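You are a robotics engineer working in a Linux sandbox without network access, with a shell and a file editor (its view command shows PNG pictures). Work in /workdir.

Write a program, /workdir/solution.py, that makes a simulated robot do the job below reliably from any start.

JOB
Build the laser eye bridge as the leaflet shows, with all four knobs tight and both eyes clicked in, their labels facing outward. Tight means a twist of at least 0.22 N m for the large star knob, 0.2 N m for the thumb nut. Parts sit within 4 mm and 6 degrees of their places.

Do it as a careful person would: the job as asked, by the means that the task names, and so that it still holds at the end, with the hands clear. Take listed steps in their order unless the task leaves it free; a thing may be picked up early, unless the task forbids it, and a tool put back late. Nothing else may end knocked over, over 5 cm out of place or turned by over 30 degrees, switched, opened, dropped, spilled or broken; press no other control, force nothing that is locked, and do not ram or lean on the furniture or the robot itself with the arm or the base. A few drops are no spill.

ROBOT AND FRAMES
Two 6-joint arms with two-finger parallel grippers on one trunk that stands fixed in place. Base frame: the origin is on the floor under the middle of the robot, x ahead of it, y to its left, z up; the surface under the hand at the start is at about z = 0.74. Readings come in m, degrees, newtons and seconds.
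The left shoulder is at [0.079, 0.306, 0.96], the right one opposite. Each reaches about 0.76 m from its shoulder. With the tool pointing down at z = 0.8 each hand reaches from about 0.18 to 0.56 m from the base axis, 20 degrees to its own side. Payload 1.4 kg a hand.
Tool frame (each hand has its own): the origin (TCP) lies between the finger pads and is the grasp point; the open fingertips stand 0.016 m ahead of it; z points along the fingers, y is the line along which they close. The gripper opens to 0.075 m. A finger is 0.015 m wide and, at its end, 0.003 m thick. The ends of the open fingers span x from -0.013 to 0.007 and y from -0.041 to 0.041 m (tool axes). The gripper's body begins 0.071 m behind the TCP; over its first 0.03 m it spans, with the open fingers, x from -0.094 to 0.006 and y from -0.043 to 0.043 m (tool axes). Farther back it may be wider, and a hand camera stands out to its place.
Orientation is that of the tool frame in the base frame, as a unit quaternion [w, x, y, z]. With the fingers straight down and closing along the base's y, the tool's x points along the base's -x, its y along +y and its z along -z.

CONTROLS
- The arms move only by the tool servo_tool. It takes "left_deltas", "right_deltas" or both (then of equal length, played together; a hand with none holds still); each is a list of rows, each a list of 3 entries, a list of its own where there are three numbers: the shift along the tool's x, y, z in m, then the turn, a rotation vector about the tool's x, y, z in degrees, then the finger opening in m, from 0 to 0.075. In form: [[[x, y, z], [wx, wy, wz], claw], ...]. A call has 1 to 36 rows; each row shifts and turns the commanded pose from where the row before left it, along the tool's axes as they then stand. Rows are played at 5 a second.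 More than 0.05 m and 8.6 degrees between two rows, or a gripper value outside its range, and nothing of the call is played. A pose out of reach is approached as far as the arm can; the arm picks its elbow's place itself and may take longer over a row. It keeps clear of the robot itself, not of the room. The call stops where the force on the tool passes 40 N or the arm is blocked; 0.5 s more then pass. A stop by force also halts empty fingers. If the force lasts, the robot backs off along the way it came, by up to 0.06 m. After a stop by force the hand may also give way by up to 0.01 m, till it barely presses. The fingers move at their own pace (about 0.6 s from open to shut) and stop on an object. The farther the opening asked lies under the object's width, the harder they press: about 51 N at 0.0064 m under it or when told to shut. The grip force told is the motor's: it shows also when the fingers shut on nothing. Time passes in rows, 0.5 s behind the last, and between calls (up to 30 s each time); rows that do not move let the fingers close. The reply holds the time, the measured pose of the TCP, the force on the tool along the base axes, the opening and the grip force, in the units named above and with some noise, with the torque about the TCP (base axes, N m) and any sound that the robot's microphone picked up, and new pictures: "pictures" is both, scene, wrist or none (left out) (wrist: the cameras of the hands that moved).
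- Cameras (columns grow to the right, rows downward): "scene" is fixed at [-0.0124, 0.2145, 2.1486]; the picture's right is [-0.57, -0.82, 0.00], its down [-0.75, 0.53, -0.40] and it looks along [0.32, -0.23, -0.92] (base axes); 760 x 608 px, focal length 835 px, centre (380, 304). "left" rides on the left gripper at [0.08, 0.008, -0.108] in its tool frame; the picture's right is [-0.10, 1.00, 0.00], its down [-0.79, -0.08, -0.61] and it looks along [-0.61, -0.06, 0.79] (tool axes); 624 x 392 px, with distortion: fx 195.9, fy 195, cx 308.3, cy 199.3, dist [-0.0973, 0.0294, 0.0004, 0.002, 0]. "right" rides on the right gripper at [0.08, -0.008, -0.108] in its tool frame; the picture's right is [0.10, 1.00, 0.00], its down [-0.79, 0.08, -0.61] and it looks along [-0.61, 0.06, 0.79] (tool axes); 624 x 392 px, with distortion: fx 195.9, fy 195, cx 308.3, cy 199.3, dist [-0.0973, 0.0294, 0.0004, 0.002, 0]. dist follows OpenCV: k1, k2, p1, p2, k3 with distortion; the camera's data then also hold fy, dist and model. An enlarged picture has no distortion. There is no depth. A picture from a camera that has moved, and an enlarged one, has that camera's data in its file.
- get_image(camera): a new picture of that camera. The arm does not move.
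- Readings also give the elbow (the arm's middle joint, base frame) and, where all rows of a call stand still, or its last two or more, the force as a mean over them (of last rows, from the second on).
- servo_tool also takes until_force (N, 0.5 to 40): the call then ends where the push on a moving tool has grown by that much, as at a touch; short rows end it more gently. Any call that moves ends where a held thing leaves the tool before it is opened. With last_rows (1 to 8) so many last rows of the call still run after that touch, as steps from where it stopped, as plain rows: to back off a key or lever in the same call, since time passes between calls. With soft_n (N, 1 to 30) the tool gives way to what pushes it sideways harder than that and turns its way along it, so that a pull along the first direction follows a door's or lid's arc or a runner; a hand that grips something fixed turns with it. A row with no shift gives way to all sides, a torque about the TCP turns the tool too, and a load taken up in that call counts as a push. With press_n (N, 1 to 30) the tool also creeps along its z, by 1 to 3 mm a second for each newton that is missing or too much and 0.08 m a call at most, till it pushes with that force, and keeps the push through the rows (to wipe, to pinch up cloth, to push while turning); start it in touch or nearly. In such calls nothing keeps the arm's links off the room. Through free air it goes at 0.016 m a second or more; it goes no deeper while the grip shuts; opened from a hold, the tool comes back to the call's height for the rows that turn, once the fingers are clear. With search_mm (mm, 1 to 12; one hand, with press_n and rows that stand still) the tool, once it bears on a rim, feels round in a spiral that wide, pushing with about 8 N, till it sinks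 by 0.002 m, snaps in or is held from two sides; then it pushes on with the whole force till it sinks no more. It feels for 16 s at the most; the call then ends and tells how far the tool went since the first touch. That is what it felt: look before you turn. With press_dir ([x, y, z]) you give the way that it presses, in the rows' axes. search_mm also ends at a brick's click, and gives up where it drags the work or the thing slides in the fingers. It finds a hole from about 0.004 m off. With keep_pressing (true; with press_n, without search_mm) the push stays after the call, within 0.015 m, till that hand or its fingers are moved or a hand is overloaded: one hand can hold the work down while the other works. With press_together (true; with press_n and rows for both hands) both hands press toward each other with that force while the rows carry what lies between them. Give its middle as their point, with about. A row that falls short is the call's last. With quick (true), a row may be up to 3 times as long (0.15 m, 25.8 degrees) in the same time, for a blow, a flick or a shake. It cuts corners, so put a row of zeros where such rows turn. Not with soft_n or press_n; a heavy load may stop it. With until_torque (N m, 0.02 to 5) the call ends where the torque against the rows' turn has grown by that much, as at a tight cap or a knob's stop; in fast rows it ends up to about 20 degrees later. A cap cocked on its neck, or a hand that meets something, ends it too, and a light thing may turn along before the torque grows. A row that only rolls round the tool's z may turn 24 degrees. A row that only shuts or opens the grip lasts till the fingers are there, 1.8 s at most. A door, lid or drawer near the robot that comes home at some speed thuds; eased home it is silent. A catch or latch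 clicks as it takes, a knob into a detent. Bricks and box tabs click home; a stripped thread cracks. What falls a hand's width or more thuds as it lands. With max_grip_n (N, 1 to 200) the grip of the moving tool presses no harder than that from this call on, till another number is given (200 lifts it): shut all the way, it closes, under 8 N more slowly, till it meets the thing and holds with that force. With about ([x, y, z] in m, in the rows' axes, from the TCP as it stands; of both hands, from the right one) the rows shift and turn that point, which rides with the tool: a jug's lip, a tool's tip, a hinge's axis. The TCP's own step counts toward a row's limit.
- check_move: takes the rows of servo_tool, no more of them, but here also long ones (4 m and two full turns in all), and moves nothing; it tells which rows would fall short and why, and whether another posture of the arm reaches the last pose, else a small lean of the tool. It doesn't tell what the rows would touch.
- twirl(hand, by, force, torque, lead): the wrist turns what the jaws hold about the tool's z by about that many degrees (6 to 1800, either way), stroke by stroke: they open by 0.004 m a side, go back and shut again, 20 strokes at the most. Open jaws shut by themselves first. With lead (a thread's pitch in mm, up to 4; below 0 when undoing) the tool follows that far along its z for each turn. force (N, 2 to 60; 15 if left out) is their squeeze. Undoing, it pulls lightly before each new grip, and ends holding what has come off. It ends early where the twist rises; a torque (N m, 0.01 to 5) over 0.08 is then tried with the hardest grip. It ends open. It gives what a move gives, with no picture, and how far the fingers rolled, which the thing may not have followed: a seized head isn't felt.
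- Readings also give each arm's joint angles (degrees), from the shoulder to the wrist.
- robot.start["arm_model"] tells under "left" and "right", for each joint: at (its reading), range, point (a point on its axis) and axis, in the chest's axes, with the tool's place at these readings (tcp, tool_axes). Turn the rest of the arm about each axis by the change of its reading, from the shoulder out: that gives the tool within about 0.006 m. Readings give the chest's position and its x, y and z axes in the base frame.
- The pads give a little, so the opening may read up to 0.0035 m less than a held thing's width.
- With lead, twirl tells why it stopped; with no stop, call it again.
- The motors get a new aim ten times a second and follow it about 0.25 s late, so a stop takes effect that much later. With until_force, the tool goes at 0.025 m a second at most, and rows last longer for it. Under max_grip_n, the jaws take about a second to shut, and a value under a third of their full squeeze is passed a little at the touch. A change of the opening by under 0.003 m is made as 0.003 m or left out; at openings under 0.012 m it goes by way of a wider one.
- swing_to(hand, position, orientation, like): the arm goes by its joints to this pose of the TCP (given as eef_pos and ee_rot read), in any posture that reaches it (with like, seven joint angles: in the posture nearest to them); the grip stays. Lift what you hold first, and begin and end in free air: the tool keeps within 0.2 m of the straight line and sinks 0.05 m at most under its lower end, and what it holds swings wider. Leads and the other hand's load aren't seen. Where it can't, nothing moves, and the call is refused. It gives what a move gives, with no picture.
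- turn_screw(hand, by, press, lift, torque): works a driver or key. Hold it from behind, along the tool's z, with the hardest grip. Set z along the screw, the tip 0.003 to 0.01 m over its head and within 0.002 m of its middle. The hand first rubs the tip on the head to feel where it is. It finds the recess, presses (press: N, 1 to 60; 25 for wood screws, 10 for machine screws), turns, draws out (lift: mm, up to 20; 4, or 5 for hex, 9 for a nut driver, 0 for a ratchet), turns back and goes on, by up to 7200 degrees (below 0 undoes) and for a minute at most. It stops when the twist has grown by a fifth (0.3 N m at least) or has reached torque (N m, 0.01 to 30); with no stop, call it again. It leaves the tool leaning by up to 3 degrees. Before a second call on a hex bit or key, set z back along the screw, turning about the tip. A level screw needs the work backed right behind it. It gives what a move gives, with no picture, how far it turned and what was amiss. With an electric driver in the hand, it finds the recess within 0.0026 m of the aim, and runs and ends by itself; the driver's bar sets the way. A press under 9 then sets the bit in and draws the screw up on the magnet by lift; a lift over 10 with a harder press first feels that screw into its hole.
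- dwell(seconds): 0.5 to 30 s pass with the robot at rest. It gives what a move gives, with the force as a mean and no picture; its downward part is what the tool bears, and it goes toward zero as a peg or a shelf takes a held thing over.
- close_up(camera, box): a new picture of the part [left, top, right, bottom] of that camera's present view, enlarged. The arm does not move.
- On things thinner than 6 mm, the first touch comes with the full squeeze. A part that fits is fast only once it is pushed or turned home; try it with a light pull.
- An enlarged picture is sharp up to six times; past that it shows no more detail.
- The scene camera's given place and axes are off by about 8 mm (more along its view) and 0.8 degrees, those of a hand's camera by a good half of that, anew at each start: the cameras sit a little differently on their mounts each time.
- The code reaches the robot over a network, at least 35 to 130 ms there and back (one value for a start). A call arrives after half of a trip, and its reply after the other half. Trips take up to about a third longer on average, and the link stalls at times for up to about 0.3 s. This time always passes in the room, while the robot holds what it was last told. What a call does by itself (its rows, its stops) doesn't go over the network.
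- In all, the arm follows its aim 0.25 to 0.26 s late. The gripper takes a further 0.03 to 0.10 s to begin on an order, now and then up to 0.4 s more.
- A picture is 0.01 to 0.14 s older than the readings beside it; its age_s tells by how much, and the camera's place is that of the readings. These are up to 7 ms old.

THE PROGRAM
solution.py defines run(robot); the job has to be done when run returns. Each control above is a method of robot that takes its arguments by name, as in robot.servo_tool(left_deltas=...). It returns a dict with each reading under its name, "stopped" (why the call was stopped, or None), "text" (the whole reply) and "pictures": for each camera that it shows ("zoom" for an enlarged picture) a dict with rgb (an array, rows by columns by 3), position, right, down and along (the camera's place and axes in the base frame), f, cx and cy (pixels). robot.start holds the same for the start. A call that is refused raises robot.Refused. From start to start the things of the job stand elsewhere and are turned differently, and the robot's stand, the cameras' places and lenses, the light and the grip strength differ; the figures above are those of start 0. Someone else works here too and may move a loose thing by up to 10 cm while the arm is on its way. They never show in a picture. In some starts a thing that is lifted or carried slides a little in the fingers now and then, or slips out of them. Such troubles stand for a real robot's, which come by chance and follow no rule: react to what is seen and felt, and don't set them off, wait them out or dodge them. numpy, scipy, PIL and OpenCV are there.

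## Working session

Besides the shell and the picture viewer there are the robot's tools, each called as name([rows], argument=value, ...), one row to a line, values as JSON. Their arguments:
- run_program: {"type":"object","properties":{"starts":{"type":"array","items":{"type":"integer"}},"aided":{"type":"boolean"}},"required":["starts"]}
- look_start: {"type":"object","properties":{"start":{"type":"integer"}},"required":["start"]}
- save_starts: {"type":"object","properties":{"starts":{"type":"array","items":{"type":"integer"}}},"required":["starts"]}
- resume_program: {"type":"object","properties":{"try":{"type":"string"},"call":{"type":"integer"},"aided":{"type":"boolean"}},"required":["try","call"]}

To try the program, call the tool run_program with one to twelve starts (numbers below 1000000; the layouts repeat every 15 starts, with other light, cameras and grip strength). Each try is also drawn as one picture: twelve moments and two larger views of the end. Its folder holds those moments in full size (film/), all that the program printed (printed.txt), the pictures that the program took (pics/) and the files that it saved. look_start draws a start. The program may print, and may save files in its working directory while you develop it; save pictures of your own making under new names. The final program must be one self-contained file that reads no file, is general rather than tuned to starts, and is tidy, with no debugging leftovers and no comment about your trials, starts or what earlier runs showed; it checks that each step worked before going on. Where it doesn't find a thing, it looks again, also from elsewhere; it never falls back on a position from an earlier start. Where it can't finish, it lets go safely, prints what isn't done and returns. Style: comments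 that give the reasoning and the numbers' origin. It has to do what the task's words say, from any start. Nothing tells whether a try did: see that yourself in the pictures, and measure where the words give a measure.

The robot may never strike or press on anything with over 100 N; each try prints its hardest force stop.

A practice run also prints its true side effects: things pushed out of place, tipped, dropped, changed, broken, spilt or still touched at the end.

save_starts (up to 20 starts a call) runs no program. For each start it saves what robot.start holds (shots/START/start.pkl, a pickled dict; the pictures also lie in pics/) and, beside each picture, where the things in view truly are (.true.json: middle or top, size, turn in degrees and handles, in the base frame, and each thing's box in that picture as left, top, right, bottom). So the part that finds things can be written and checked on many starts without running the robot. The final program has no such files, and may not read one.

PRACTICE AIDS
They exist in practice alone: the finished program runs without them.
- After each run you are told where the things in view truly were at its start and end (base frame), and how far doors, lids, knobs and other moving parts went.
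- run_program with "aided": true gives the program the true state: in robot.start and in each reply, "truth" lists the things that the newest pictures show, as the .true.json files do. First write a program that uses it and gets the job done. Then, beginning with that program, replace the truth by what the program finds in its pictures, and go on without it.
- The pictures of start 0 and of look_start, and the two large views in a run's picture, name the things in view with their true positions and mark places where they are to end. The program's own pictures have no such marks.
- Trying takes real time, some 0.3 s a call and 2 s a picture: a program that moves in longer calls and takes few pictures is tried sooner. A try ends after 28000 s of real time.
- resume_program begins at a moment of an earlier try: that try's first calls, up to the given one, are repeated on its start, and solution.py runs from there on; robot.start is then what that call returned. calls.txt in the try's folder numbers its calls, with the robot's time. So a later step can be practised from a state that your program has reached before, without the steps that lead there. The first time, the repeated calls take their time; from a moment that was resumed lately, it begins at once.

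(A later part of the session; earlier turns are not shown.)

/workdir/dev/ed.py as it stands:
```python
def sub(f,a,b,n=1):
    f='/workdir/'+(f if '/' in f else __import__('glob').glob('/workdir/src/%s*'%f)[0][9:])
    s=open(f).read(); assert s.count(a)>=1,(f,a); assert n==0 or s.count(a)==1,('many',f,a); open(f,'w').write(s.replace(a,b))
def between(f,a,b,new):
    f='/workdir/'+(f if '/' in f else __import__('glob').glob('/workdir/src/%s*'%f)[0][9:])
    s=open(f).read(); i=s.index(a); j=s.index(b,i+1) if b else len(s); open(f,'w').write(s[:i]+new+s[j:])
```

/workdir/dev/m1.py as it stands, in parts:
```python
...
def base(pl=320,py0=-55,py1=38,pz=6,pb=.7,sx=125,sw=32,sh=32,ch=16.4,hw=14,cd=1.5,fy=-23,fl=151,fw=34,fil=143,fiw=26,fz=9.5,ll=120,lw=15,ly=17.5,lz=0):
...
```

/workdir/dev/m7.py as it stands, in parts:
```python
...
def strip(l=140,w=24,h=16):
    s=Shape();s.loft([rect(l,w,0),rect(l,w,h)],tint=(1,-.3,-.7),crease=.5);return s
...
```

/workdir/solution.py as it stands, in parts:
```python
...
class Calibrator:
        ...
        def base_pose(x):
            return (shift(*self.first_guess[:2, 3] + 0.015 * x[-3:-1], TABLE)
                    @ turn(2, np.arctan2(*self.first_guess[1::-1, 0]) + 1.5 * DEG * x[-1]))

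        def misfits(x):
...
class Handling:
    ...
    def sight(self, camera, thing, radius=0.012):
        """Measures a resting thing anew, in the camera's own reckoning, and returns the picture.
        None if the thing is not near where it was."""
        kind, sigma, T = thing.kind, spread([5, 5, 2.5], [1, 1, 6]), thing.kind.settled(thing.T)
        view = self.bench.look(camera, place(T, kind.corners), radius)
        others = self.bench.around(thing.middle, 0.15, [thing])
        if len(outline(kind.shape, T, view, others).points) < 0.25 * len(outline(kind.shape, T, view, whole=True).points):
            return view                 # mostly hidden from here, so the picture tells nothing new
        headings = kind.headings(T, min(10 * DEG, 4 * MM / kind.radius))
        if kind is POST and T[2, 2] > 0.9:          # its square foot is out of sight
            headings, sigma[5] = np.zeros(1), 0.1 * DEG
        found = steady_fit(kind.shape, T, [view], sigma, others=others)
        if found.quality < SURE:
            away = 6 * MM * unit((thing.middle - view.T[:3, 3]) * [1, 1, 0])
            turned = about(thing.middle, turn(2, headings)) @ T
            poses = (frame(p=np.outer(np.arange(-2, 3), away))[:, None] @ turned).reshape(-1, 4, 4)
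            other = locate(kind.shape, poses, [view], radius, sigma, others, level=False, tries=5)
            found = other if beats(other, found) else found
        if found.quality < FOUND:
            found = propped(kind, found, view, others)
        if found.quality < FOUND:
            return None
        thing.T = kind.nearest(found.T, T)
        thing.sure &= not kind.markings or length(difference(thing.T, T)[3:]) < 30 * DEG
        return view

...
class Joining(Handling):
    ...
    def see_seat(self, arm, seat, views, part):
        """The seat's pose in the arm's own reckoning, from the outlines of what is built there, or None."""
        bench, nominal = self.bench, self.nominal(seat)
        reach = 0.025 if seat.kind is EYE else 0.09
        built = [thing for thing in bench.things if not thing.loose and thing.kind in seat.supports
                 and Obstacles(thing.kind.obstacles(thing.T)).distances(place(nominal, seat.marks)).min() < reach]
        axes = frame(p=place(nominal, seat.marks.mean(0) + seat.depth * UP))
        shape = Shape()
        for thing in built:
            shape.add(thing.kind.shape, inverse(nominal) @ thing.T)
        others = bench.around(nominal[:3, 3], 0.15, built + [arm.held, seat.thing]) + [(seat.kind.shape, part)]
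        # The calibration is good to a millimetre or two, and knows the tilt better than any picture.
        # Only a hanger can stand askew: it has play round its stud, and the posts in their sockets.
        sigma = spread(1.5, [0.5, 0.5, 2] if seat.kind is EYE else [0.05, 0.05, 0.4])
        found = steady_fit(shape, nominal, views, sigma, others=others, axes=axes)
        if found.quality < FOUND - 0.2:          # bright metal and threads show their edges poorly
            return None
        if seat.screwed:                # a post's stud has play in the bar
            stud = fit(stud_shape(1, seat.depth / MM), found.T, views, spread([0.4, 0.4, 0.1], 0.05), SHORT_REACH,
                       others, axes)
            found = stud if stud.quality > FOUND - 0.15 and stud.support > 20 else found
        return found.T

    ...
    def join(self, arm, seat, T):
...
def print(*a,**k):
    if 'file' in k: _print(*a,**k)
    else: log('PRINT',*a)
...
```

```bash
cd /workdir && sed -n 1,149p src/20_vision.py; sed -n 110,335p src/30_things.py
```

```text
# ----------------------------------------------------------------------------------------------
# Vision: known outlines are laid on pictures
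# ----------------------------------------------------------------------------------------------

# A fit's quality is the share of a thing's outline that the pictures confirm.
FOUND, SURE, PERFECT = 0.6, 0.85, 0.95
SHORT_REACH, LONG_REACH = (5, 4, 3, 2, 1.5, 1.5), (14, 9, 6, 4, 3, 2, 1.5)      # pixels, round by round
# Brightness, "less green" and "redder than blue". The cameras' grain is almost all in the first.
COLOUR_AXES = (unit([[1, 1, 1], [1, -2, 1], [1, 0, -1]]) * [[1], [3], [3]]).T


def given_pose(picture):
    axes = np.array([picture["right"], picture["down"], picture["along"]]).T
    return frame(Rotation.from_matrix(axes).as_matrix(), picture["position"])


class View:
    """A picture with its camera's pose. `mask` marks what the robot itself covers."""

    def __init__(self, picture, camera, T):
        self.camera, self.T = camera, T
        self.image = picture["rgb"].astype(np.float32)
        self.size = np.array(self.image.shape[1::-1])
        self.focal = np.array([picture["f"], picture.get("fy", picture["f"])])
        self.centre = np.array([picture["cx"], picture["cy"]]) - 0.5     # pixels count from their middles
        self.dist = np.array(picture["dist"], float) if picture.get("dist") is not None else None
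        self.mask = np.zeros(self.image.shape[:2], np.uint8)
        self.grains = {}
        smooth = cv2.blur(self.image, (2, 3))[::3]
        self.noise = np.median(length(smooth[:, 2::3] - smooth[:, :-2:3]))     # most of a picture is plain

    def project(self, points):
        """Pixels and depths of points."""
        v = (np.asarray(points) - self.T[:3, 3]) @ self.T[:3, :3]
        x = np.clip(v[..., :2] / np.maximum(v[..., 2:], MM), -20, 20)
        if self.dist is not None:
            k1, k2, p1, p2 = self.dist[:4]
            a, b = x[..., 0], x[..., 1]
            r = a * a + b * b
            gain = 1 + k1 * np.minimum(r, 6) + k2 * np.minimum(r, 6) ** 2
            x = np.stack([a * gain + 2 * p1 * a * b + p2 * (r + 2 * a * a),
                          b * gain + p1 * (r + 2 * b * b) + 2 * p2 * a * b], -1)
        return x * self.focal + self.centre, v[..., 2]

    def rays(self, pixels):
        """Directions of sight, scaled to a depth of 1."""
        x = (np.asarray(pixels, float) - self.centre) / self.focal
        if self.dist is not None:
            x = cv2.undistortPointsIter(x.reshape(-1, 1, 2), np.eye(3), self.dist, None, None,
                                        (3, 20, 1e-6)).reshape(x.shape)
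        return np.concatenate([x, np.ones_like(x[..., :1])], -1) @ self.T[:3, :3].T

    def at_height(self, pixels, z):
        d = self.rays(pixels)
        return self.T[:3, 3] + d * ((z - self.T[2, 3]) / np.minimum(d[..., 2:], -1e-3))

    def pixels(self, point, size):
        """How many pixels a length spans near a point."""
        return self.focal[0] * size / max(self.project(point)[1], 0.02)

    def sample(self, pixels, image=None):
        grid = np.asarray(pixels, np.float32)
        out = cv2.remap(self.image if image is None else image, grid.reshape(len(grid), -1, 2), None,
                        cv2.INTER_LINEAR, borderMode=cv2.BORDER_REPLICATE)
        return out.reshape(grid.shape[:-1] + out.shape[2:])

    def shows(self, points):
        """Which points lie in the picture and off the mask."""
        pixels, depth = self.project(points)
        ok = (depth > 0.01) & ((pixels > 3) & (pixels < self.size - 4)).all(-1)
        u, v = pixels[ok].round().astype(int).T
        ok[ok] = self.mask[v, u] == 0
        return ok

    def paint(self, mask, shape, T, grow=0.):
        """Marks in `mask` what the shape covers, and `grow` metres around it."""
        for corners in shape.hulls:
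            corners = place(T, corners)
            pixels, depth = self.project(corners)
            if (depth > 0.005).sum() > 2:
                hull = cv2.convexHull(np.clip(pixels[depth > 0.005], -4000, 4000).round().astype(np.int32))
                cv2.fillConvexPoly(mask, hull, 255)
                cv2.polylines(mask, [hull], True, 255, 2 + int(min(2 * self.pixels(corners.mean(0), grow), 200)))

    def paint_balls(self, mask, centres, radii):
        pixels, depth = self.project(centres)
        for p, d, r in zip(pixels, depth, radii):
            if d > 2 * r and np.abs(p).max() < 4000:
                cv2.circle(mask, (int(p[0]), int(p[1])), int(1.2 * self.focal[0] * r / d) + 2, 255, -1)

    def grain(self, step):
        """Edge directions as doubled angles, of even strength, at every step-th pixel."""
        if step not in self.grains:
            image = cv2.GaussianBlur(self.image, (0, 0), 0.7 * step)
            gx, gy = cv2.Sobel(image, -1, 1, 0) / 8, cv2.Sobel(image, -1, 0, 1) / 8
            power = (gx * gx + gy * gy).sum(2) + (6 / step) ** 2           # weaker slopes are noise
            g = np.dstack([(gx * gx - gy * gy).sum(2), 2 * (gx * gy).sum(2)]) / power[..., None]
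            g[self.mask > 0] = 0
            self.grains[step] = cv2.GaussianBlur(g, (0, 0), 0.6 * step)[::step, ::step]
        return self.grains[step]


def rectangle(a, b, z, x=0., y=0.):
    return np.array([[x + i * a / 2, y + j * b / 2, z] for i, j in ((1, -1), (1, 1), (-1, 1), (-1, -1))], float)


def circle(diameter, z, x=0., y=0., lobes=0., n=48):
    """With `lobes`, six waves of that depth are cut into the rim."""
    t = np.arange(n) * 2 * np.pi / n
    r = diameter / 2 - lobes * (1 - np.cos(6 * t)) / 2
    return np.c_[x + r * np.cos(t), y + r * np.sin(t), np.full(n, z)]


DARK = (-1, -1, -1)


class Shape:
    """The edges that a thing shows and the convex pieces that hide them; built in millimetres.

    An edge has the normals of its two faces, a weight as a silhouette, a weight as a crease, and
    perhaps a tint: the way in which the colour changes on entering the thing. `contrast` is the
    share of its outline that can be expected to show.
    """

    def __init__(self, contrast=1.):
        self.table, self.contrast = np.zeros((0, 20)), contrast
        self.planes, self.hulls = [], []

    def edges(self, a, b, n1, n2, crease=1., tint=(0, 0, 0), weight=1., inward=None):
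        inward = -(n1 + n2) if inward is None else inward
        # Long edges count less for their length, and are cut up so that perspective spreads their points evenly.
        pieces = np.ceil(length(b - a) / 30 + 1e-9).astype(int)
        columns = [a * MM, b * MM, n1, n2, unit(inward), unit(tint), np.reshape(crease, (-1, 1)),
                   weight / np.sqrt(pieces[:, None])]
        for row, count in zip(np.hstack([c * np.ones((len(a), 1)) for c in columns]), pieces):
            cuts = np.linspace(row[:3], row[3:6], count + 1)
            self.table = np.vstack([self.table, np.c_[cuts[:-1], cuts[1:], np.tile(row[6:], (count, 1))]])
        return self

    def solid(self, corners):
        hull = ConvexHull(np.asarray(corners) * MM)
        self.planes.append(np.unique(hull.equations.round(6), axis=0))
        self.hulls.append(hull.points[hull.vertices])
        return self

    def loft(self, rings, crease=1., skip=(), solid=True, **look):
        """A body through rings that run counterclockwise, stacked along their normal."""
        V = np.array(rings, float)
        W = np.roll(V, -1, 1)
                          (-3, 3.2, (3, -9, -20)), (-11, 4.2, (2, -11, -24)), (-20, 6, (1, -15, -31)),
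                          (-30, 8.5, (-1, -21, -41)), (-42, 11.5, (-3, -26, -47, -66)),
                          (-56, 14, (-5, -32, -59, -86)), (-71, 15, (-5, -33, -61, -89))):
        balls += [(x, sign * radius, z, radius, sign / 2) for x in xs for sign in (-1, 1)]
    balls += [(x, y, -80, 17, 0) for x in (-7, -34, -61, -88) for y in (-29, 0, 29)]          # palm
    balls += [(-44, 0, z, 35, 0) for z in (-105, -135, -165, -195)] + [(-86, 0, -97, 21, 0)]  # body
    balls += [(x, side * 5, -121, 9, 0) for x in (0, 17, 34, 51, 68)]                         # camera's stalk
    balls += [(86 + x, side * 8 + y, -117 + z, 6, 0)                                          # its cube
              for x, z in ((13, 2), (-2, 13), (-13, -2), (2, -13)) for y in (-9, 9)] + [(86, side * 8, -117, 14, 0)]
    balls = np.array(balls, float)
    return balls[:, :3] * MM, balls[:, 3] * MM, balls[:, 4]


class Obstacles:
    """Boxes, each with a pose, half sizes, a radius for its upright edges and a skin all round."""

    def __init__(self, rows=()):
        self.rows = list(rows)
        self.back = inverse(np.array([row[0] for row in self.rows]).reshape(-1, 4, 4)).astype(np.float32)
        self.sizes = np.array([row[1:] for row in self.rows], np.float32).reshape(-1, 5)

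    def distances(self, points, pick=slice(None)):
        back, sizes = self.back[pick], self.sizes[pick]
        flat = points.reshape(-1, 3).astype(np.float32)
        x, y, z = (np.abs(flat @ back[:, i, :3].T + back[:, i, 3]) - sizes[:, i] for i in range(3))
        side = np.hypot(np.maximum(x + sizes[:, 3], 0), np.maximum(y + sizes[:, 3], 0)) - sizes[:, 3]
        return (np.hypot(np.maximum(side, 0), np.maximum(z, 0)) - sizes[:, 4]).reshape(points.shape[:-1] + (-1,))

    def gap(self, centres, radii):
        """Least free space round each set of balls, counted up to 3 cm."""
        middle = centres.reshape(-1, 3).mean(0)
        near = self.distances(middle) < (length(centres - middle) + radii).max() + 0.03
        if not near.any():
            return np.full(centres.shape[:-2], 0.03)
        return np.minimum((self.distances(centres, near).min(-1) - radii).min(-1), 0.03)


class Kind:
    """What is known about a sort of thing.

    boxes:  (x, y, z0, z1, size in x, size in y, round) that hold it, for keeping clear
    copies: the turns that leave it the same
    grips:  (pinch point, closing direction, width, cost); the hand may come from any side round
            that direction. Costs count against a plain, firm grasp.
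    weight: in newtons, from how far the arm sags under it
    flips:  the axes of half turns that leave its outline the same, but move its `markings`
    stand:  how high over the table it is when upright
    """

    def __init__(self, name, colour, shape, boxes, copies=(np.eye(4),), grips=(), weight=0.3, flips=(), markings=(),
                 stand=0.):
        self.name, self.colour, self.shape, self.copies = name, colour, shape, np.array(copies)
        self.weight, self.markings, self.stand = weight, markings, stand
        self.boxes = [(shift(x * MM, y * MM, (z0 + z1) / 2 * MM), a / 2 * MM, b / 2 * MM, (z1 - z0) / 2 * MM,
                       is_round * a / 2 * MM) for x, y, z0, z1, a, b, is_round in boxes]
        self.corners = np.vstack(shape.hulls)
        volumes = [a * b * c for _, a, b, c, _ in self.boxes]
        self.middle = np.average([box[0][:3, 3] for box in self.boxes], 0, volumes)
        self.radius = length(self.corners - self.middle).max()
        self.flips = np.array([np.eye(4)] + [about(self.middle, turn(axis, np.pi)) for axis in flips])
        self.balls = self.fill()
        self.rests = [self.resting(np.eye(4), (0, 0))]
        if grips:
            self.grasps, self.widths, self.costs = self.all_grasps(grips)
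            self.rests = self.all_rests()
            self.steady_rests = ([T for T in self.rests if self.tipping_angle(T) > 12 * DEG]
                                 or [T for T in self.rests if abs(T[2, 2]) < 0.05])

    def obstacles(self, T, skin=0.):
        return [(T @ pose, a, b, c, radius, skin) for pose, a, b, c, radius in self.boxes]

    def fill(self):
        """Points on the thing's hull pieces, 12 mm apart at most."""
        points = []
        for pose, a, b, c, radius in self.boxes:
            steps = [np.linspace(-h, h, 2 + int(h / 0.006)) for h in (a, b, c)]
            grid = np.array(list(itertools.product(*steps)))
            if radius:
                grid[:, :2] = unit(grid[:, :2]) * np.minimum(length(grid[:, :2]), radius)[:, None]
            points.append(place(pose, grid))
        return np.vstack(points)

    def all_grasps(self, grips):
        """Tool poses in the thing's frame, every 5 degrees round each grip, where the hand has room."""
        centres, radii, opens = hand_balls(0)
        body, found = Obstacles(self.obstacles(np.eye(4))), []
        for point, axis, width, cost in grips:
            axis = unit(axis)
            x = unit(np.cross(axis, UP if abs(axis[2]) < 0.9 else [0, 1, 0]))
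            start = frame(np.c_[x, axis, np.cross(x, axis)], np.array(point) * MM)
            poses = start @ turn(1, np.arange(0, 360, 5) * DEG) @ frame(p=-PINCH)
            balls = centres + np.outer(opens * (width + 3) * MM, [0, 1, 0])
            free = body.gap(balls @ np.swapaxes(poses[:, :3, :3], 1, 2) + poses[:, None, :3, 3], radii) > 0
            found += [(pose, width * MM, cost) for pose in poses[free]]
        return (np.array(column) for column in zip(*found))

    def all_rests(self):
        """Poses in which it can lie on the table, with its middle over the origin."""
        hull, ups = ConvexHull(self.corners), []
        for corners, plane in zip(hull.points[hull.simplices], hull.equations):
            sides = np.cross(np.roll(corners, -1, 0) - corners, self.middle - corners) @ plane[:3]
            new = all((self.copies[:, :3, :3] @ up @ -plane[:3]).max() < 0.97 for up in ups)
            if new and (sides.min() > -1e-9 or sides.max() < 1e-9):
                ups.append(-plane[:3])
        return [self.resting(frame(Rotation.align_vectors([UP], [up])[0].as_matrix()), (0, 0))
                for up in sorted(ups, key=lambda up: -up[2])]

    def tipping_angle(self, T):
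        corners, middle = place(T, self.corners), place(T, self.middle)
        foot = ConvexHull(corners[corners[:, 2] < corners[:, 2].min() + 0.2 * MM, :2], qhull_options="QJ")
        return np.arctan2(-(foot.equations @ np.r_[middle[:2], 1]).max(), middle[2] - TABLE)

    def resting(self, T, xy):
        """On the table, turned as T and with its middle over xy."""
        R = T[:3, :3]
        z = TABLE + self.stand * (R[2, 2] > 0.9) - (self.corners @ R[2]).min()
        return frame(R, np.r_[np.asarray(xy)[:2] - (R @ self.middle)[:2], z])

    def settled(self, T):
        """T without the errors of height and tilt, if it is near a way to rest on the table."""
        ups = np.array([R @ rest[2, :3] for rest in self.rests for R in self.copies[:, :3, :3]]) @ T[:3, :3].T
        tilt = Rotation.align_vectors([UP], [ups[ups[:, 2].argmax()]])[0]
        pose = self.resting(frame(tilt.as_matrix()) @ T, place(T, self.middle))
        return pose if tilt.magnitude() < 5 * DEG and length(pose[:3, 3] - T[:3, 3]) < 7 * MM else T

    def nearest(self, T, other):
        """Of the poses that have the same outline as T, the one nearest to another."""
        poses = (T @ self.copies[:, None] @ self.flips).reshape(-1, 4, 4)
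        return poses[np.abs(poses - other).sum((1, 2)).argmin()]

    def headings(self, T, step):
        """Turns about the upright, in steps, that make T look different."""
        alike = (self.copies[:, :3, :3] @ T[2, :3] @ T[2, :3] > 0.999).sum()
        return np.arange(0, 2 * np.pi / alike - 1e-6, step)


def turns(count):
    return turn(2, np.arange(count) * 2 * np.pi / count)


def level_axis(degrees):
    return np.array([np.cos(degrees * DEG), np.sin(degrees * DEG), 0.])


def both_ways(grips):
    return [(point, sign * np.array(axis), width, cost) for point, axis, width, cost in grips for sign in (1, -1)]


def knob_kind(name, colour, diameter, lobes, flats, tint):
    kind = Kind(name, colour, knob_shape(diameter, lobes, tint),
                [(0, 0, 0, 14, 19, 19, True), (0, 0, 14, 26.5, flats + 1, flats + 1, True)], turns(6),
                [((0, 0, 21), Y, flats, 0), ((0, 0, 15), Y, flats, 1), ((0, 0, 20), X, diameter, 1.5),
                 ((0, 4, 20), X, diameter, 1.7), ((0, -4, 20), X, diameter, 1.7)])
    # Tipped over, it lies on its collar and on one lobe or two; it can also stand on its rim or its head.
    leans = [(np.arctan2(14, (across - 19) / 2), roll) for across, roll in ((diameter, 0), (flats, 30))]
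    kind.rests[1:] = [kind.resting(turn(1, lean) @ turn(2, roll * DEG), (0, 0))
                      for lean, roll in leans + [(np.pi / 2, 30), (np.pi, 0)]]
    return kind


def marking(pairs, normal, tint, least):
    return Marking(np.swapaxes(pairs, 0, 1) * MM, normal, np.array(tint), least)


X, Y = level_axis(0), level_axis(90)
# Pairs of points on a marking and beside it. Between them the logarithm of the colour changes
# along `tint`; the least change that counts is under half of what the pictures show.
Marking = namedtuple("Marking", "points normal tint least")
PATTERN = marking([((x, y, 15), (x, np.sign(y) * 10.3, 15)) for x in np.arange(-58, 59, 2.3) for y in (-5, -2, 2, 5)],
                  UP, (-1, 1, 0), 0.06)
LABEL = marking([((x, -8.5, z), (x, -8.5, 50 - z)) for x in range(-10, 11, 4) for z in (32, 36, 40)], -Y, (0, 1, 0), 0.4)
WINDOW = marking([((x, y, 0), (np.sign(x) * 16.5, y, 0)) for x in (-9, -5, 5, 9) for y in (-2, -1, 0, 1, 2)],
                 -UP, (1, -0.5, -0.5), 0.15)
BASE = Kind("base", "grey", base_shape(),
            [(0, -7.5, 0, PLATE_TOP, 320, 94, False), (0, FRAME_Y, 0, FRAME_TOP, 150, 34, False)]
            + [(x, 0, 0, SOCKET_TOP, 32, 32, False) for x in (-SOCKET_X, SOCKET_X)]
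            + [(x, y, 0, 13, 10, 10, True) for x in (-149, 149) for y in (-44, 29)])
# As an obstacle the leaning board is a stair of boxes.
LEAFLET = Kind("leaflet", "grey", leaflet_shape(),
               [(0, 85 + z / 3, z, z + 15, 424, 170 - z / 1.5, False) for z in range(0, 120, 15)]
               + [(0, 125, 120, 250, 424, 90, False)])
RACK_FLOOR = 6 * MM
RACK_HOLES = [shift(x * MM, 0, RACK_FLOOR) for x in (-30, 30)]
RACK = Kind("rack", "grey", Shape().block(120.5, -30.2, 30.2, 0, 31.3), [(0, 0, 0, 32, 121, 61, False)], turns(2))
# A pinch point 13 mm over the table keeps the fingertips 2 mm off it at any tilt. The strip is
# taken higher, to clear its frame. Grips off a round part's axis are for when it has fallen over.
STRIP = Kind("reflector strip", "orange", Shape().block(140, -12.05, 12.05, 0, 15, crease=0.5, tint=(1, -0.3, -0.7)),
             [(0, 0, 0, 15, 140, 24, False)], turns(2),
             [((x, 0, z), Y, 24, abs(x) / 60 + extra) for x in (-55, -35, -18, 0, 18, 35, 55)
              for z, extra in ((16, 0), (13, 0.2), (2, 0.2))]
             + both_ways([((x, y, 7.5), UP, 15, 0.3) for x in (-50, 0, 50) for y in (-4, 4)]),
             flips=[0], markings=[PATTERN])
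POST = Kind("post", "grey", post_shape(),
            [(0, 0, 0, POST_FOOT, 12, 12, False), (0, 0, POST_FOOT, POST_BODY, 19, 19, True),
             (0, 0, POST_BODY, POST_TOP, 8, 8, True)], turns(4),
            [(88 * UP + off * level_axis(a + 90), level_axis(a), 19, abs(off) / 4)
             for a in range(0, 90, 10) for off in (0, -4, 4)], 2.2, stand=RACK_FLOOR)
POST.rests[1:] = POST.steady_rests
SPACER = Kind("spacer", "blue",
              Shape().loft([circle(23, 0), circle(23, SPACER_TOP)], 0.5, tint=(-0.6, -0.4, 1))
              .mark(circle(9, SPACER_TOP), tint=DARK).mark(circle(9, 0)[::-1], -UP, tint=DARK),
              [(0, 0, 0, SPACER_TOP, 23, 23, True)],
              [*turns(36), *turns(36) @ about([0, 0, SPACER_TOP / 2 * MM], turn(0, np.pi))],
              [((0, 0, 13), Y, 23, 0), ((-3, 0, 11), Y, 23, 0.7), ((3, 0, 11), Y, 23, 0.7)])
# The bar often lies across the arm's reach, where only its round studs can be gripped.
BAR = Kind("cross bar", "grey", bar_shape(),
           [(0, 0, 0, BAR_TOP, 290, 18, False)] + [(x, 0, BAR_TOP, BAR_STUD_TOP, 8, 8, True) for x in (-STUD_X, STUD_X)],
           turns(2),
           [((x, 0, 13), Y, 18, abs(x) / 25) for x in (-15, 0, 15)]
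           + both_ways([((0, y, 8), UP, 16, 0.3) for y in (-4, 4)])
           + [((STUD_X, 0, BAR_TOP + 12), level_axis(a), 8, 1 + abs(np.sin(a * DEG))) for a in range(0, 360, 10)], 2.2)
STAR_KNOB = knob_kind("star knob", "grey", 37.9, 2.79, 35.2, DARK)
THUMB_NUT = knob_kind("thumb nut", "red", 26.74, 1.92, 24.2, (1, -1, -0.5))
HANGER = Kind("hanger", "grey", hanger_shape(),
              [(0, POCKET_Y, 0, POCKET_TOP, 47.2, 26.2, False), (0, -11.5, POCKET_TOP, TAB_TOP, 30, 4, False),
               (0, 0, TAB_BOTTOM, TAB_TOP, 30, 27, False), (0, 11.5, 43, TAB_TOP, 30, 4, False)],
              grips=both_ways([((0, -12, 59), X, 30, 0), ((0, -6, 53), X, 30, 0.2), ((0, 0, 54), Y, 27, 0.2)]
                              + [((0, y, z), X, 47.2, 0.4) for y, z in ((POCKET_Y, 14), (-17, 11), (-28, 11))]
                              + [((x, POCKET_Y, 12), Y, 26.2, 0.6) for x in (-22, 22)]))
EYE = Kind("laser eye", "grey", eye_shape(), [(0, 0, 0, 50, 40, 17, False)],
           grips=both_ways([((0, y, z), X, 40, 0) for y in (-4.5, 4.5) for z in (7, 25, 43)]
                           + [((x, y, 25), UP, 50, 0.2) for y in (-4.5, 4.5) for x in (-13, 0, 13)]
                           + [((x, 0, z), Y, 17, 0.1) for x, z in ((0, 8), (0, 42), (-12, 25), (12, 25))]),
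           flips=[0, 1, 2], markings=[LABEL, WINDOW])
```

```bash
cd /workdir && cat src/45_blobs.py src/55_survey.py src/57_calibrate.py
```

```text
# ----------------------------------------------------------------------------------------------
# Whatever stands out from the table's colour
# ----------------------------------------------------------------------------------------------

CELL = 2 * MM
# All of the table that a hand can reach, and a margin.
GRID = np.stack(np.meshgrid(np.arange(0.17, 0.86, CELL), np.arange(-0.72, 0.72, CELL), [TABLE], indexing="ij"),
                -1)[:, :, 0]
Blob = namedtuple("Blob", "points colour")


class TableMap:
    """A view redrawn as the table seen from above; `seen` and `odd` mark its cells."""

    def __init__(self, view, hidden):
        self.view = view
        self.pixels, depth = view.project(GRID)
        sharp = view.focal[0] * 4 * MM > depth * np.sqrt(length(GRID - view.T[:3, 3]) / (view.T[2, 3] - TABLE))
        self.seen = sharp & view.shows(GRID) & ~self.covers(hidden)
        shade = np.log(cv2.GaussianBlur(view.sample(self.pixels), (0, 0), 0.8) + 8)
        # The commonest colour is the table's; light and glare shift it slowly from place to place.
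        self.change = shade - np.median(shade[self.seen] if self.seen.any() else shade[0], 0)
        for _ in range(2):
            plain = (self.seen & ~self.stands_out()).astype(np.float32)
            share = cv2.blur(plain, (61, 61))[..., None]
            self.change -= cv2.blur(self.change * plain[..., None], (61, 61)) / (share + 0.01)
        self.odd = self.seen & self.stands_out()

    def covers(self, mask):
        return self.view.sample(self.pixels, mask) > 0

    def stands_out(self):
        """Shadows keep the table's hue and take up to half of its light."""
        light = self.change.mean(2)
        less_green, hue = self.change @ [0.5, -1, 0.5], length(self.change - light[..., None])
        return (less_green > np.where(light < -0.3, 0.045, 0.07)) | (hue > 0.16) | (light > 0.3) | (light < -0.75)

    def blobs(self, known):
        """The odd patches outside the mask `known`; the smallest part covers 4 square centimetres."""
        odd = (self.odd & ~self.covers(known)).astype(np.uint8)
        odd = cv2.morphologyEx(odd, cv2.MORPH_OPEN, np.ones((2, 2), np.uint8))
        count, labels = cv2.connectedComponents(cv2.dilate(odd, np.ones((3, 3), np.uint8)))
        labels[odd == 0] = 0
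        for label in np.flatnonzero(np.bincount(labels.ravel(), minlength=count)[1:] * CELL ** 2 > 1.5e-4) + 1:
            red, green, blue = self.change[labels == label].T
            colours = np.select([blue - red > 0.3, (red - green > 0.5) & (blue - green < -0.1), red - green > 0.65],
                                ["blue", "orange", "red"], "grey")
            for colour in np.unique(colours):
                points = GRID[labels == label][colours == colour]
                if len(points) * CELL ** 2 > 1.2e-4:
                    yield Blob(points, str(colour))


# ----------------------------------------------------------------------------------------------
# Finding the things
# ----------------------------------------------------------------------------------------------

def propped(kind, found, view, others):
    """A fit that lets the thing lean, as it does if it has fallen onto another. With so much freedom
    a wrong pose can look fair, so only a sure one counts."""
    free = steady_fit(kind.shape, found.T, [view], spread(8, 12), others=others, axes=frame(p=place(found.T, kind.middle)))
    lowest = place(free.T, kind.corners)[:, 2].min() - TABLE
    return free if free.quality > 0.75 and -5 * MM < lowest < 0.04 else found


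class Survey:
    def __init__(self, bench):
        self.bench, self.refuted = bench, []

    def catch_up(self):
        """Looks whether someone has moved things, and searches for those that were lost."""
        lost, self.bench.lost = self.bench.lost, []
        self.refuted += lost
        self.scan(self.bench.scene)
        for thing in lost:
            self.find([thing.kind], thing.middle)

    def missing(self):
        wanted = {BASE: 1, LEAFLET: 1, RACK: 1, **PARTS}
        return [kind for kind, count in wanted.items() if len(self.bench.all_of(kind)) < count]

    def viewpoints(self, near=None):
        """The scene camera, a close look round the place `near`, and the hands' cameras from high over the table."""
        bench = self.bench
        for arm in bench.arms:
            bench.park(arm)
        yield bench.scene
        if near is not None:
            yield from bench.vantages(np.r_[near[:2], TABLE] + MM * circle(120, 0, n=12), UP, count=2)
        stops = []
        for arm, (heading, out, tilt) in itertools.product(bench.arms, (
                (-25, 0.28, 15), (15, 0.28, 15), (-55, 0.3, 10), (-40, 0.42, 25), (0, 0.42, 25), (40, 0.3, 10))):
            heading *= arm.side * DEG
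            T = frame(p=np.r_[arm.shoulder[:2], 1.] + out * level_axis(heading / DEG)) @ pointing(heading, tilt * DEG)
            stops.append((0 if near is None else length(place(T, [0, 0, 0.28]) - near), arm, arm.true.links(T)))
        for _, arm, links in sorted(stops, key=lambda stop: stop[0]):
            try:
                bench.go(arm, links)
                yield arm
            except Mishap:
                continue

    def find(self, kinds=None, near=None):
        """Looks from more and more places till none of the kinds is missing."""
        cameras = self.viewpoints(near)
        while any(kinds is None or kind in kinds for kind in self.missing()):
            camera = next(cameras, None)
            if camera is None:
                return False
            self.scan(camera)
        return True

    def scan(self, camera):
        """Forgets loose things that are not where they were, and puts names to unexplained patches."""
        bench = self.bench
        wide = bench.look(camera)
        for arm in bench.arms:
            if arm.held:
                wide.paint(wide.mask, arm.held.kind.shape, arm.tool @ arm.in_hand, 4 * MM)
        table = TableMap(wide, wide.mask)
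        for thing in list(bench.things):
            movable = thing.kind is RACK or thing.loose and thing.kind is not POST
            if movable and camera is bench.scene and self.filled(table, thing.kind, thing.T, thing) < 0.3:
                bench.things.remove(thing)
        for rack in bench.all_of(RACK):
            self.posts_in(rack, camera)
        # The base comes first: the cameras are calibrated on it before anything else is measured.
        tried, calibrated = [], bool(bench.all_of(BASE))
        while True:
            wanted = [kind for kind in self.missing() if calibrated or kind is BASE]
            known = np.zeros_like(wide.mask)
            for thing in bench.things:
                wide.paint(known, thing.kind.shape, thing.T, 4 * MM if thing.kind in PARTS else 7 * MM)
            blobs = [blob for blob in table.blobs(known) if self.suspects(blob, wanted)
                     and not any(colour == blob.colour and length(blob.points.mean(0) - middle) < 6 * MM
                                 for middle, colour in tried)]
            if not blobs:
                return
            blob = max(blobs, key=lambda blob: len(blob.points))
            if not self.identify(camera, table, blob, self.suspects(blob, wanted)):
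                tried.append((blob.points.mean(0), blob.colour))

    def filled(self, table, kind, T, thing=None):
        """The share of a thing's silhouette that stands out from the table; 1 if little of it is in view."""
        if any(thing is not None and arm.held is thing for arm in self.bench.arms):
            return 1.
        own, others = np.zeros((2,) + table.view.mask.shape, np.uint8)
        table.view.paint(own, kind.shape, T)
        for other in self.bench.things:
            if other is not thing:
                table.view.paint(others, other.kind.shape, other.T)
        cells = table.covers(own)
        shown = cells & table.seen & ~table.covers(others)
        return table.odd[shown].mean() if shown.sum() > max(0.6 * cells.sum(), 20) else 1.

    @staticmethod
    def suspects(blob, kinds):
        """The kinds whose colour and size would make such a patch, even if half hidden or not alone."""
        area, span = len(blob.points) * CELL ** 2, length(np.ptp(blob.points, axis=0))
        return [kind for kind in kinds if kind.colour == blob.colour and span > 0.7 * kind.radius
                and (kind is LEAFLET) == (area > 0.045) and area > (0.012 if kind is BASE else 0)]

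    def identify(self, camera, table, blob, kinds):
        bench, wide = self.bench, table.view
        view = wide if kinds == [LEAFLET] else bench.look(camera, blob.points[::3], 0.02)
        pixel, offsets = wide.project(blob.points)[0].mean(0), blob.points - blob.points.mean(0)
        long_way = np.linalg.eigh(offsets.T @ offsets)[1][:, 2]
        others = bench.around(blob.points.mean(0), 0.15 + length(offsets).max())
        sigma = spread([15, 15, 2], [0.4, 0.4, 10]) if len(bench.things) else spread(15, [2, 2, 10])
        best, score = None, FOUND - 0.25 * (kinds == [LEAFLET])         # a rough fit will do to keep clear of it
        for usual in (True, False):
            for kind in kinds:
                for rest in kind.rests[:kind is not POST] if usual else kind.rests[1:]:
                    middle = wide.at_height(pixel, place(rest, kind.middle)[2])
                    poses = [kind.resting(turn(2, heading) @ rest, middle)
                             for heading in self.headings(kind, rest, long_way)]
                    radius = 0.012 + abs(length(offsets).max() - kind.radius)
                    if kind is LEAFLET:
                        poses, radius = self.leaflet_poses(blob), 0.14
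                    found = locate(kind.shape, poses, [view], radius, sigma, others)
                    if 0.2 < found.quality < FOUND and kind in PARTS and camera is not bench.scene:
                        found = propped(kind, found, view, others)
                    if found.quality > score and self.plausible(kind, found, view, table):
                        best, score = Thing(kind, found.T), found.quality
            if score > 0.8:
                break
        if best:
            bench.things.append(best)
            if best.kind is RACK:
                self.posts_in(best, camera if bench.all_of(POST) else None)
        return best

    def plausible(self, kind, found, view, table):
        """A find has to rest on a good part of the outline and to cover an odd patch of the table.
        The scene camera is not to repeat what a closer look has shown to be wrong."""
        middle = place(found.T, kind.middle)
        if view.camera == "scene" and any(thing.kind is kind and length(thing.middle - middle) < 0.015
                                          for thing in self.refuted):
            return False
        foot = found.T[:3, 3] if kind is LEAFLET else middle
        on_table = ((foot > GRID[0, 0]) & (foot < GRID[-1, -1]))[:2].all()
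        if kind is LEAFLET and foot[0] < self.bench.all_of(BASE)[0].middle[0]:          # it stands behind the work
            return False
        return (on_table and found.support > 0.4 * len(outline(kind.shape, found.T, view, whole=True).points)
                and self.filled(table, kind, found.T) > (0.25 if kind is POST else 0.45))

    @staticmethod
    def headings(kind, rest, long_way):
        """A long thing lies along its patch; a compact one may be turned any way."""
        headings = kind.headings(rest, min(12 * DEG, 6 * MM / kind.radius))
        corners = place(rest, kind.corners)[:, :2]
        sizes, axes = np.linalg.eigh(np.cov(corners.T))
        if sizes[1] > 6 * sizes[0] and kind.radius > 0.06:
            across = turn(2, headings)[:, :2, :2] @ axes[:, 0] @ long_way[:2]
            headings = headings[np.abs(across) < np.sin(12 * DEG)]
        return headings

    @staticmethod
    def leaflet_poses(blob):
        """The board stands on the near edge of its patch, apart from what touches it there, and faces the robot."""
        near = blob.points[blob.points[:, 0] < np.percentile(blob.points[:, 0], 40)]
        return frame(p=np.median(near, 0) - 0.025 * X) @ turn(2, np.arange(-120, -59, 2) * DEG)

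    def posts_in(self, rack, camera):
        """A bright post makes no clear patch, so it is looked for in the rack's holes. Without a camera
        they are taken to be there; the hand that comes for one will see."""
        bench = self.bench
        for T in rack.T @ RACK_HOLES:
            if POST in self.missing() and all(length(post.T[:3, 3] - T[:3, 3]) > 0.02 for post in bench.all_of(POST)):
                if camera is None or steady_fit(POST.shape, T, [bench.look(camera, place(T, POST.corners), 0.02)],
                                                spread(3, 1), others=bench.around(T[:3, 3], 0.15)).quality > FOUND:
                    bench.things.append(Thing(POST, T))


# ----------------------------------------------------------------------------------------------
# Calibration, on the hands' own fingers and on the base
# ----------------------------------------------------------------------------------------------

Sighting = namedtuple("Sighting", "arm links seen weights")     # `seen`: a pose in the camera's frame


def weights_of(covariance, floor):
    return np.linalg.inv(np.linalg.cholesky(covariance + np.diag(floor ** 2)))


class Calibrator:
    def __init__(self, bench):
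        self.bench, self.base = bench, bench.all_of(BASE)[0]
        self.first_guess, self.fingers, self.sightings = self.base.T, [], []

    def run(self):
        bench = self.bench
        for arm in bench.arms:
            for opening in (0.025, OPEN):
                arm.grip(opening)
                self.see_fingers(arm)
            self.solve()
            pending = []
            for links in self.stops(arm):
                bench.go(arm, links)
                points = place(self.base.T, BASE.balls[::20])
                pending.append((arm.links, bench.look(arm, points, 0.015 if self.count(arm) else 0.05)))
                while pending and self.see_base(arm, *pending[-1]):
                    pending.pop()
                if self.count(arm) >= 11:
                    break
            if self.count(arm) < 5:
                raise GiveUp("the %s hand cannot make out the base" % arm.name)
            bench.park(arm)
        self.register_scene()

    def count(self, arm):
        return sum(sighting.arm is arm for sighting in self.sightings)

    def see_fingers(self, arm):
        tool = arm.tool
        view = self.bench.look(arm, place(tool, rectangle(0.03, arm.width, -0.005)), 0.025)
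        view.T, view.mask[:] = arm.true.mount, 0
        shape = Shape()
        for side, finger in FINGERS.items():
            shape.add(finger, shift(y=side * arm.width / 2))
        guesses = [frame(p=far * view.T[:3, 2]) for far in np.arange(-12, 13, 3) * MM]
        found = locate(shape, guesses, [view], 0.016, spread(8, 0.5), level=False)
        if found.quality > FOUND:
            self.fingers.append(Sighting(arm, None, inverse(view.T) @ found.T,
                                         weights_of(found.covariance, spread(0.15, 0.15))))
            self.solve()

    def stops(self, arm):
        """Postures, as unlike each other as can be, from which the hand sees the base: a tour of nine
        with the elbow well bent, two with the arm stretched, and some to spare."""
        (links, tools), base = self.bench.postures(arm), self.base.T
        good = length((tools - base)[:, :2, 3]) < 0.35
        good[good] = self.bench.obstacles(arm=arm).gap(*arm.balls(links[good], OPEN)) > 0.028
        links, shown = links[good], arm.sees(tools[good], place(base, BASE.balls[::20]), OPEN).mean(1)

        def assorted(links, count):
            chosen = [links[length(links - links.mean(0)).argmin()]]
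            while len(chosen) < count:
                chosen.append(links[length((links[:, None] - chosen) * [1, 1, 1, 1, 1, 0.5]).min(1).argmax()])
            return chosen

        bent = assorted(links[(shown > 0.8) & (links[:, 2] > 55 * DEG)], 14)
        stretched = links[np.argsort((links[:, 2] > 37 * DEG) - shown)[:12]]
        tour, rest = bent[:1], bent[1:9]
        while rest:
            tour.append(rest.pop(np.argmin(length(np.array(rest) - tour[-1]))))
        return tour + assorted(stretched, 3)[1:] + bent[9:]

    def see_base(self, arm, links, view):
        view.T = arm.true.tool(links) @ arm.true.mount
        middle, sigma = self.base.T[:3, 3], spread(30, 5)
        found = steady_fit(BASE.shape, self.base.T, [view], sigma)
        if found.quality < 0.85:
            sight = unit(middle - view.T[:3, 3])
            guesses = [frame(p=far * sight) @ about(middle, turn(2, heading)) @ self.base.T
                       for far in (-0.02, -0.01, 0, 0.01, 0.02) for heading in np.arange(-6, 7, 1.5) * DEG]
            found = max([found] + [steady_fit(BASE.shape, T, [view], sigma)
                                   for T in seek(BASE.shape, guesses, view, 0.06, level=False, step=3)[:5]],
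                        key=lambda each: each.quality)
        if found.quality > 0.72:
            floor = spread(0.25, 0.08) if links[2] > 50 * DEG else spread(1, 0.15)     # the model's own error
            self.sightings.append(Sighting(arm, links, inverse(view.T) @ found.T, weights_of(found.covariance, floor)))
            self.solve()
        return found.quality > 0.72

    def solve(self):
        """The errors of both arms, and the place of the base, that best explain all that was seen."""
        arms, size = self.bench.arms, 6 * len(ERRORS)

        def base_pose(x):
            return (shift(*self.first_guess[:2, 3] + 0.015 * x[-3:-1], TABLE)
                    @ turn(2, np.arctan2(*self.first_guess[1::-1, 0]) + 1.5 * DEG * x[-1]))

        def misfits(x):
            rows, base = [x], base_pose(x)
            for arm, part in zip(arms, (x[:size], x[size:2 * size])):
                true = Calibration(arm.shoulder, arm.camera, part)
                rows += [each.weights @ difference(np.eye(4), true.mount @ each.seen)
                         for each in self.fingers if each.arm is arm]
                own = [each for each in self.sightings if each.arm is arm]
                if own:
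                    cameras = true.tool(np.array([each.links for each in own])) @ true.mount
                    rows += [each.weights @ difference(base, T @ each.seen) for each, T in zip(own, cameras)]
            return np.concatenate(rows)

        start = np.r_[arms[0].true.x, arms[1].true.x, 0, 0, 0]
        x = least_squares(misfits, start, loss="soft_l1", f_scale=2, ftol=1e-4).x
        arms[0].calibrate(x[:size])
        arms[1].calibrate(x[size:2 * size])
        self.base.T = base_pose(x)
        return misfits(x)

    def register_scene(self):
        scene = self.bench.scene
        view = self.bench.look(scene, place(self.base.T, BASE.corners), 0.05)
        starts = seek(BASE.shape, about(self.base.T[:3, 3], turn(2, np.arange(-2, 3) * DEG)) @ self.base.T, view, 0.05)
        fits = [fit(BASE.shape, self.base.T, [view], spread([12, 12, 15], 0.8), reach, axes=view.T, start=T)
                for T in starts[:2] for reach in (SHORT_REACH, LONG_REACH)]
        found = max(fits, key=lambda each: each.quality, default=None)
        if found and found.quality > FOUND:
            scene.camera_pose = self.base.T @ inverse(found.T) @ view.T
```

```bash
cd /workdir && cat > /tmp/e3.py <<'EOF'
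exec(open('/workdir/dev/ed.py').read())
sub('20','''# A fit's quality is the share of a thing's outline that the pictures confirm.
FOUND, SURE, PERFECT = 0.6, 0.85, 0.95''','''# A fit's quality is the share of a thing's outline that the pictures confirm. Stray edges confirm
# up to 0.4 of a wrong outline; in good light a right one gets 0.8 or more.
FAINT, FOUND, SURE, PERFECT = 0.45, 0.6, 0.85, 0.95''')
sub('75','stud.quality > FOUND - 0.15','stud.quality > FAINT')
sub('57','''        self.base.T = base_pose(x)
        return misfits(x)
''','''        self.base.T = base_pose(x)
''')
sub('57','if found.quality < 0.85:','if found.quality < SURE:')
EOF
python /tmp/e3.py
cat > dev/build.py <<'EOF'
import glob,ast,re,collections,sys
parts=[open(f).read().strip('\n') for f in sorted(glob.glob('/workdir/src/*.py'))]
s='\n\n\n'.join(parts)+'\n'
open(sys.argv[1] if len(sys.argv)>1 else '/workdir/solution.py','w').write(s)
t=ast.parse(s)
use=collections.Counter();defs=[]
for n in ast.walk(t):
    if isinstance(n,ast.Name): (defs.append((n.id,n.lineno)) if isinstance(n.ctx,ast.Store) else use.update([n.id]))
    elif isinstance(n,ast.Attribute): (defs.append((n.attr,n.lineno)) if isinstance(n.ctx,ast.Store) else use.update([n.attr]))
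    elif isinstance(n,(ast.FunctionDef,ast.ClassDef)): defs.append((n.name,n.lineno))
print('unused',[d for d in defs if not use[d[0]] and d[0] not in('_','__init__')])
for f in ast.walk(t):
    if isinstance(f,ast.FunctionDef):
        L={n.id for n in ast.walk(f) if isinstance(n,ast.Name) and isinstance(n.ctx,ast.Load)}
        S={n.id for n in ast.walk(f) if isinstance(n,ast.Name) and isinstance(n.ctx,ast.Store)}|{a.arg for a in f.args.args}
        if S-L-{'_'}: print('local',f.name,S-L-{'_'})
for f in sorted(glob.glob('/workdir/src/*.py')):
    for i,l in enumerate(open(f),1):
        if len(l.rstrip('\n'))>120 or l.rstrip('\n')!=l.rstrip(): print(f[13:15],i,l.rstrip())
print(len(s.splitlines()),'lines')
EOF
python dev/build.py /tmp/clean.py
```

```text
unused []
local refine {'self'}
local paced {'self'}
local let_go {'self'}
local height {'self'}
local lower {'self'}
30 280 LABEL = marking([((x, -8.5, z), (x, -8.5, 50 - z)) for x in range(-10, 11, 4) for z in (32, 36, 40)], -Y, (0, 1, 0), 0.4)
30 316            [(0, 0, 0, BAR_TOP, 290, 18, False)] + [(x, 0, BAR_TOP, BAR_STUD_TOP, 8, 8, True) for x in (-STUD_X, STUD_X)],
40 230             if np.abs(self.aim - self.links).max() > ASTRAY or length((self.true.tool(self.aim) - self.tool)[:3, 3]) > 0.022:
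40 255         speeds = np.minimum(np.minimum(0.5 * np.arange(1, count + 1), 0.12 * 3. ** np.minimum(np.arange(count), 3)[::-1]), 1)
40 314         self.take(self.robot.servo_tool(**{self.name + "_deltas": [[[0, 0, 0], [0, 0, 0], float(opening)]] * 2}, **options))
50 138         """Joint-space corners of a free way to `goal`: direct, else over raised or random waypoints. None if none is found."""
55 8     free = steady_fit(kind.shape, found.T, [view], spread(8, 12), others=others, axes=frame(p=place(found.T, kind.middle)))
60 128         free = np.minimum(obstacles.distances(spots + 0.01 * UP).min(1), kind.radius + 0.07) - 0.05 * np.abs(spots[:, 1])
60 221             return strain(arm, self.places[index] @ grasp, arm.width + RELEASE, self.motions[index], obstacles, index == 0)
70 15         if len(outline(kind.shape, T, view, others).points) < 0.25 * len(outline(kind.shape, T, view, whole=True).points):
70 131         """Where the jaws will have pushed a thing: onto the nearest of its grips, unless they stand too wide for that."""
70 156         worth = np.minimum(gaps, 0.8 * BERTH) + 1e-6 * np.minimum(np.arange(len(links)), 6)     # 3 cm, if all else is equal
75 60         """Brings the part to hover where a turn of the shoulder alone takes it onto its seat; returns the seat's pose."""
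80 97         """The best arm to pinch an eye into its hanger, and its tool poses in the eye's frame: in front and round them."""
80 106             costs = costs - 25 * tools[:, 1, 2, 2]          # each degree off level takes 1 mm from the lower finger's hold
80 138             self.reach(arm, shift(z=-1.5 * MM) @ home @ there, spread([1.5, 3, 1.5], 2))    # the upper finger touches first
2731 lines
```

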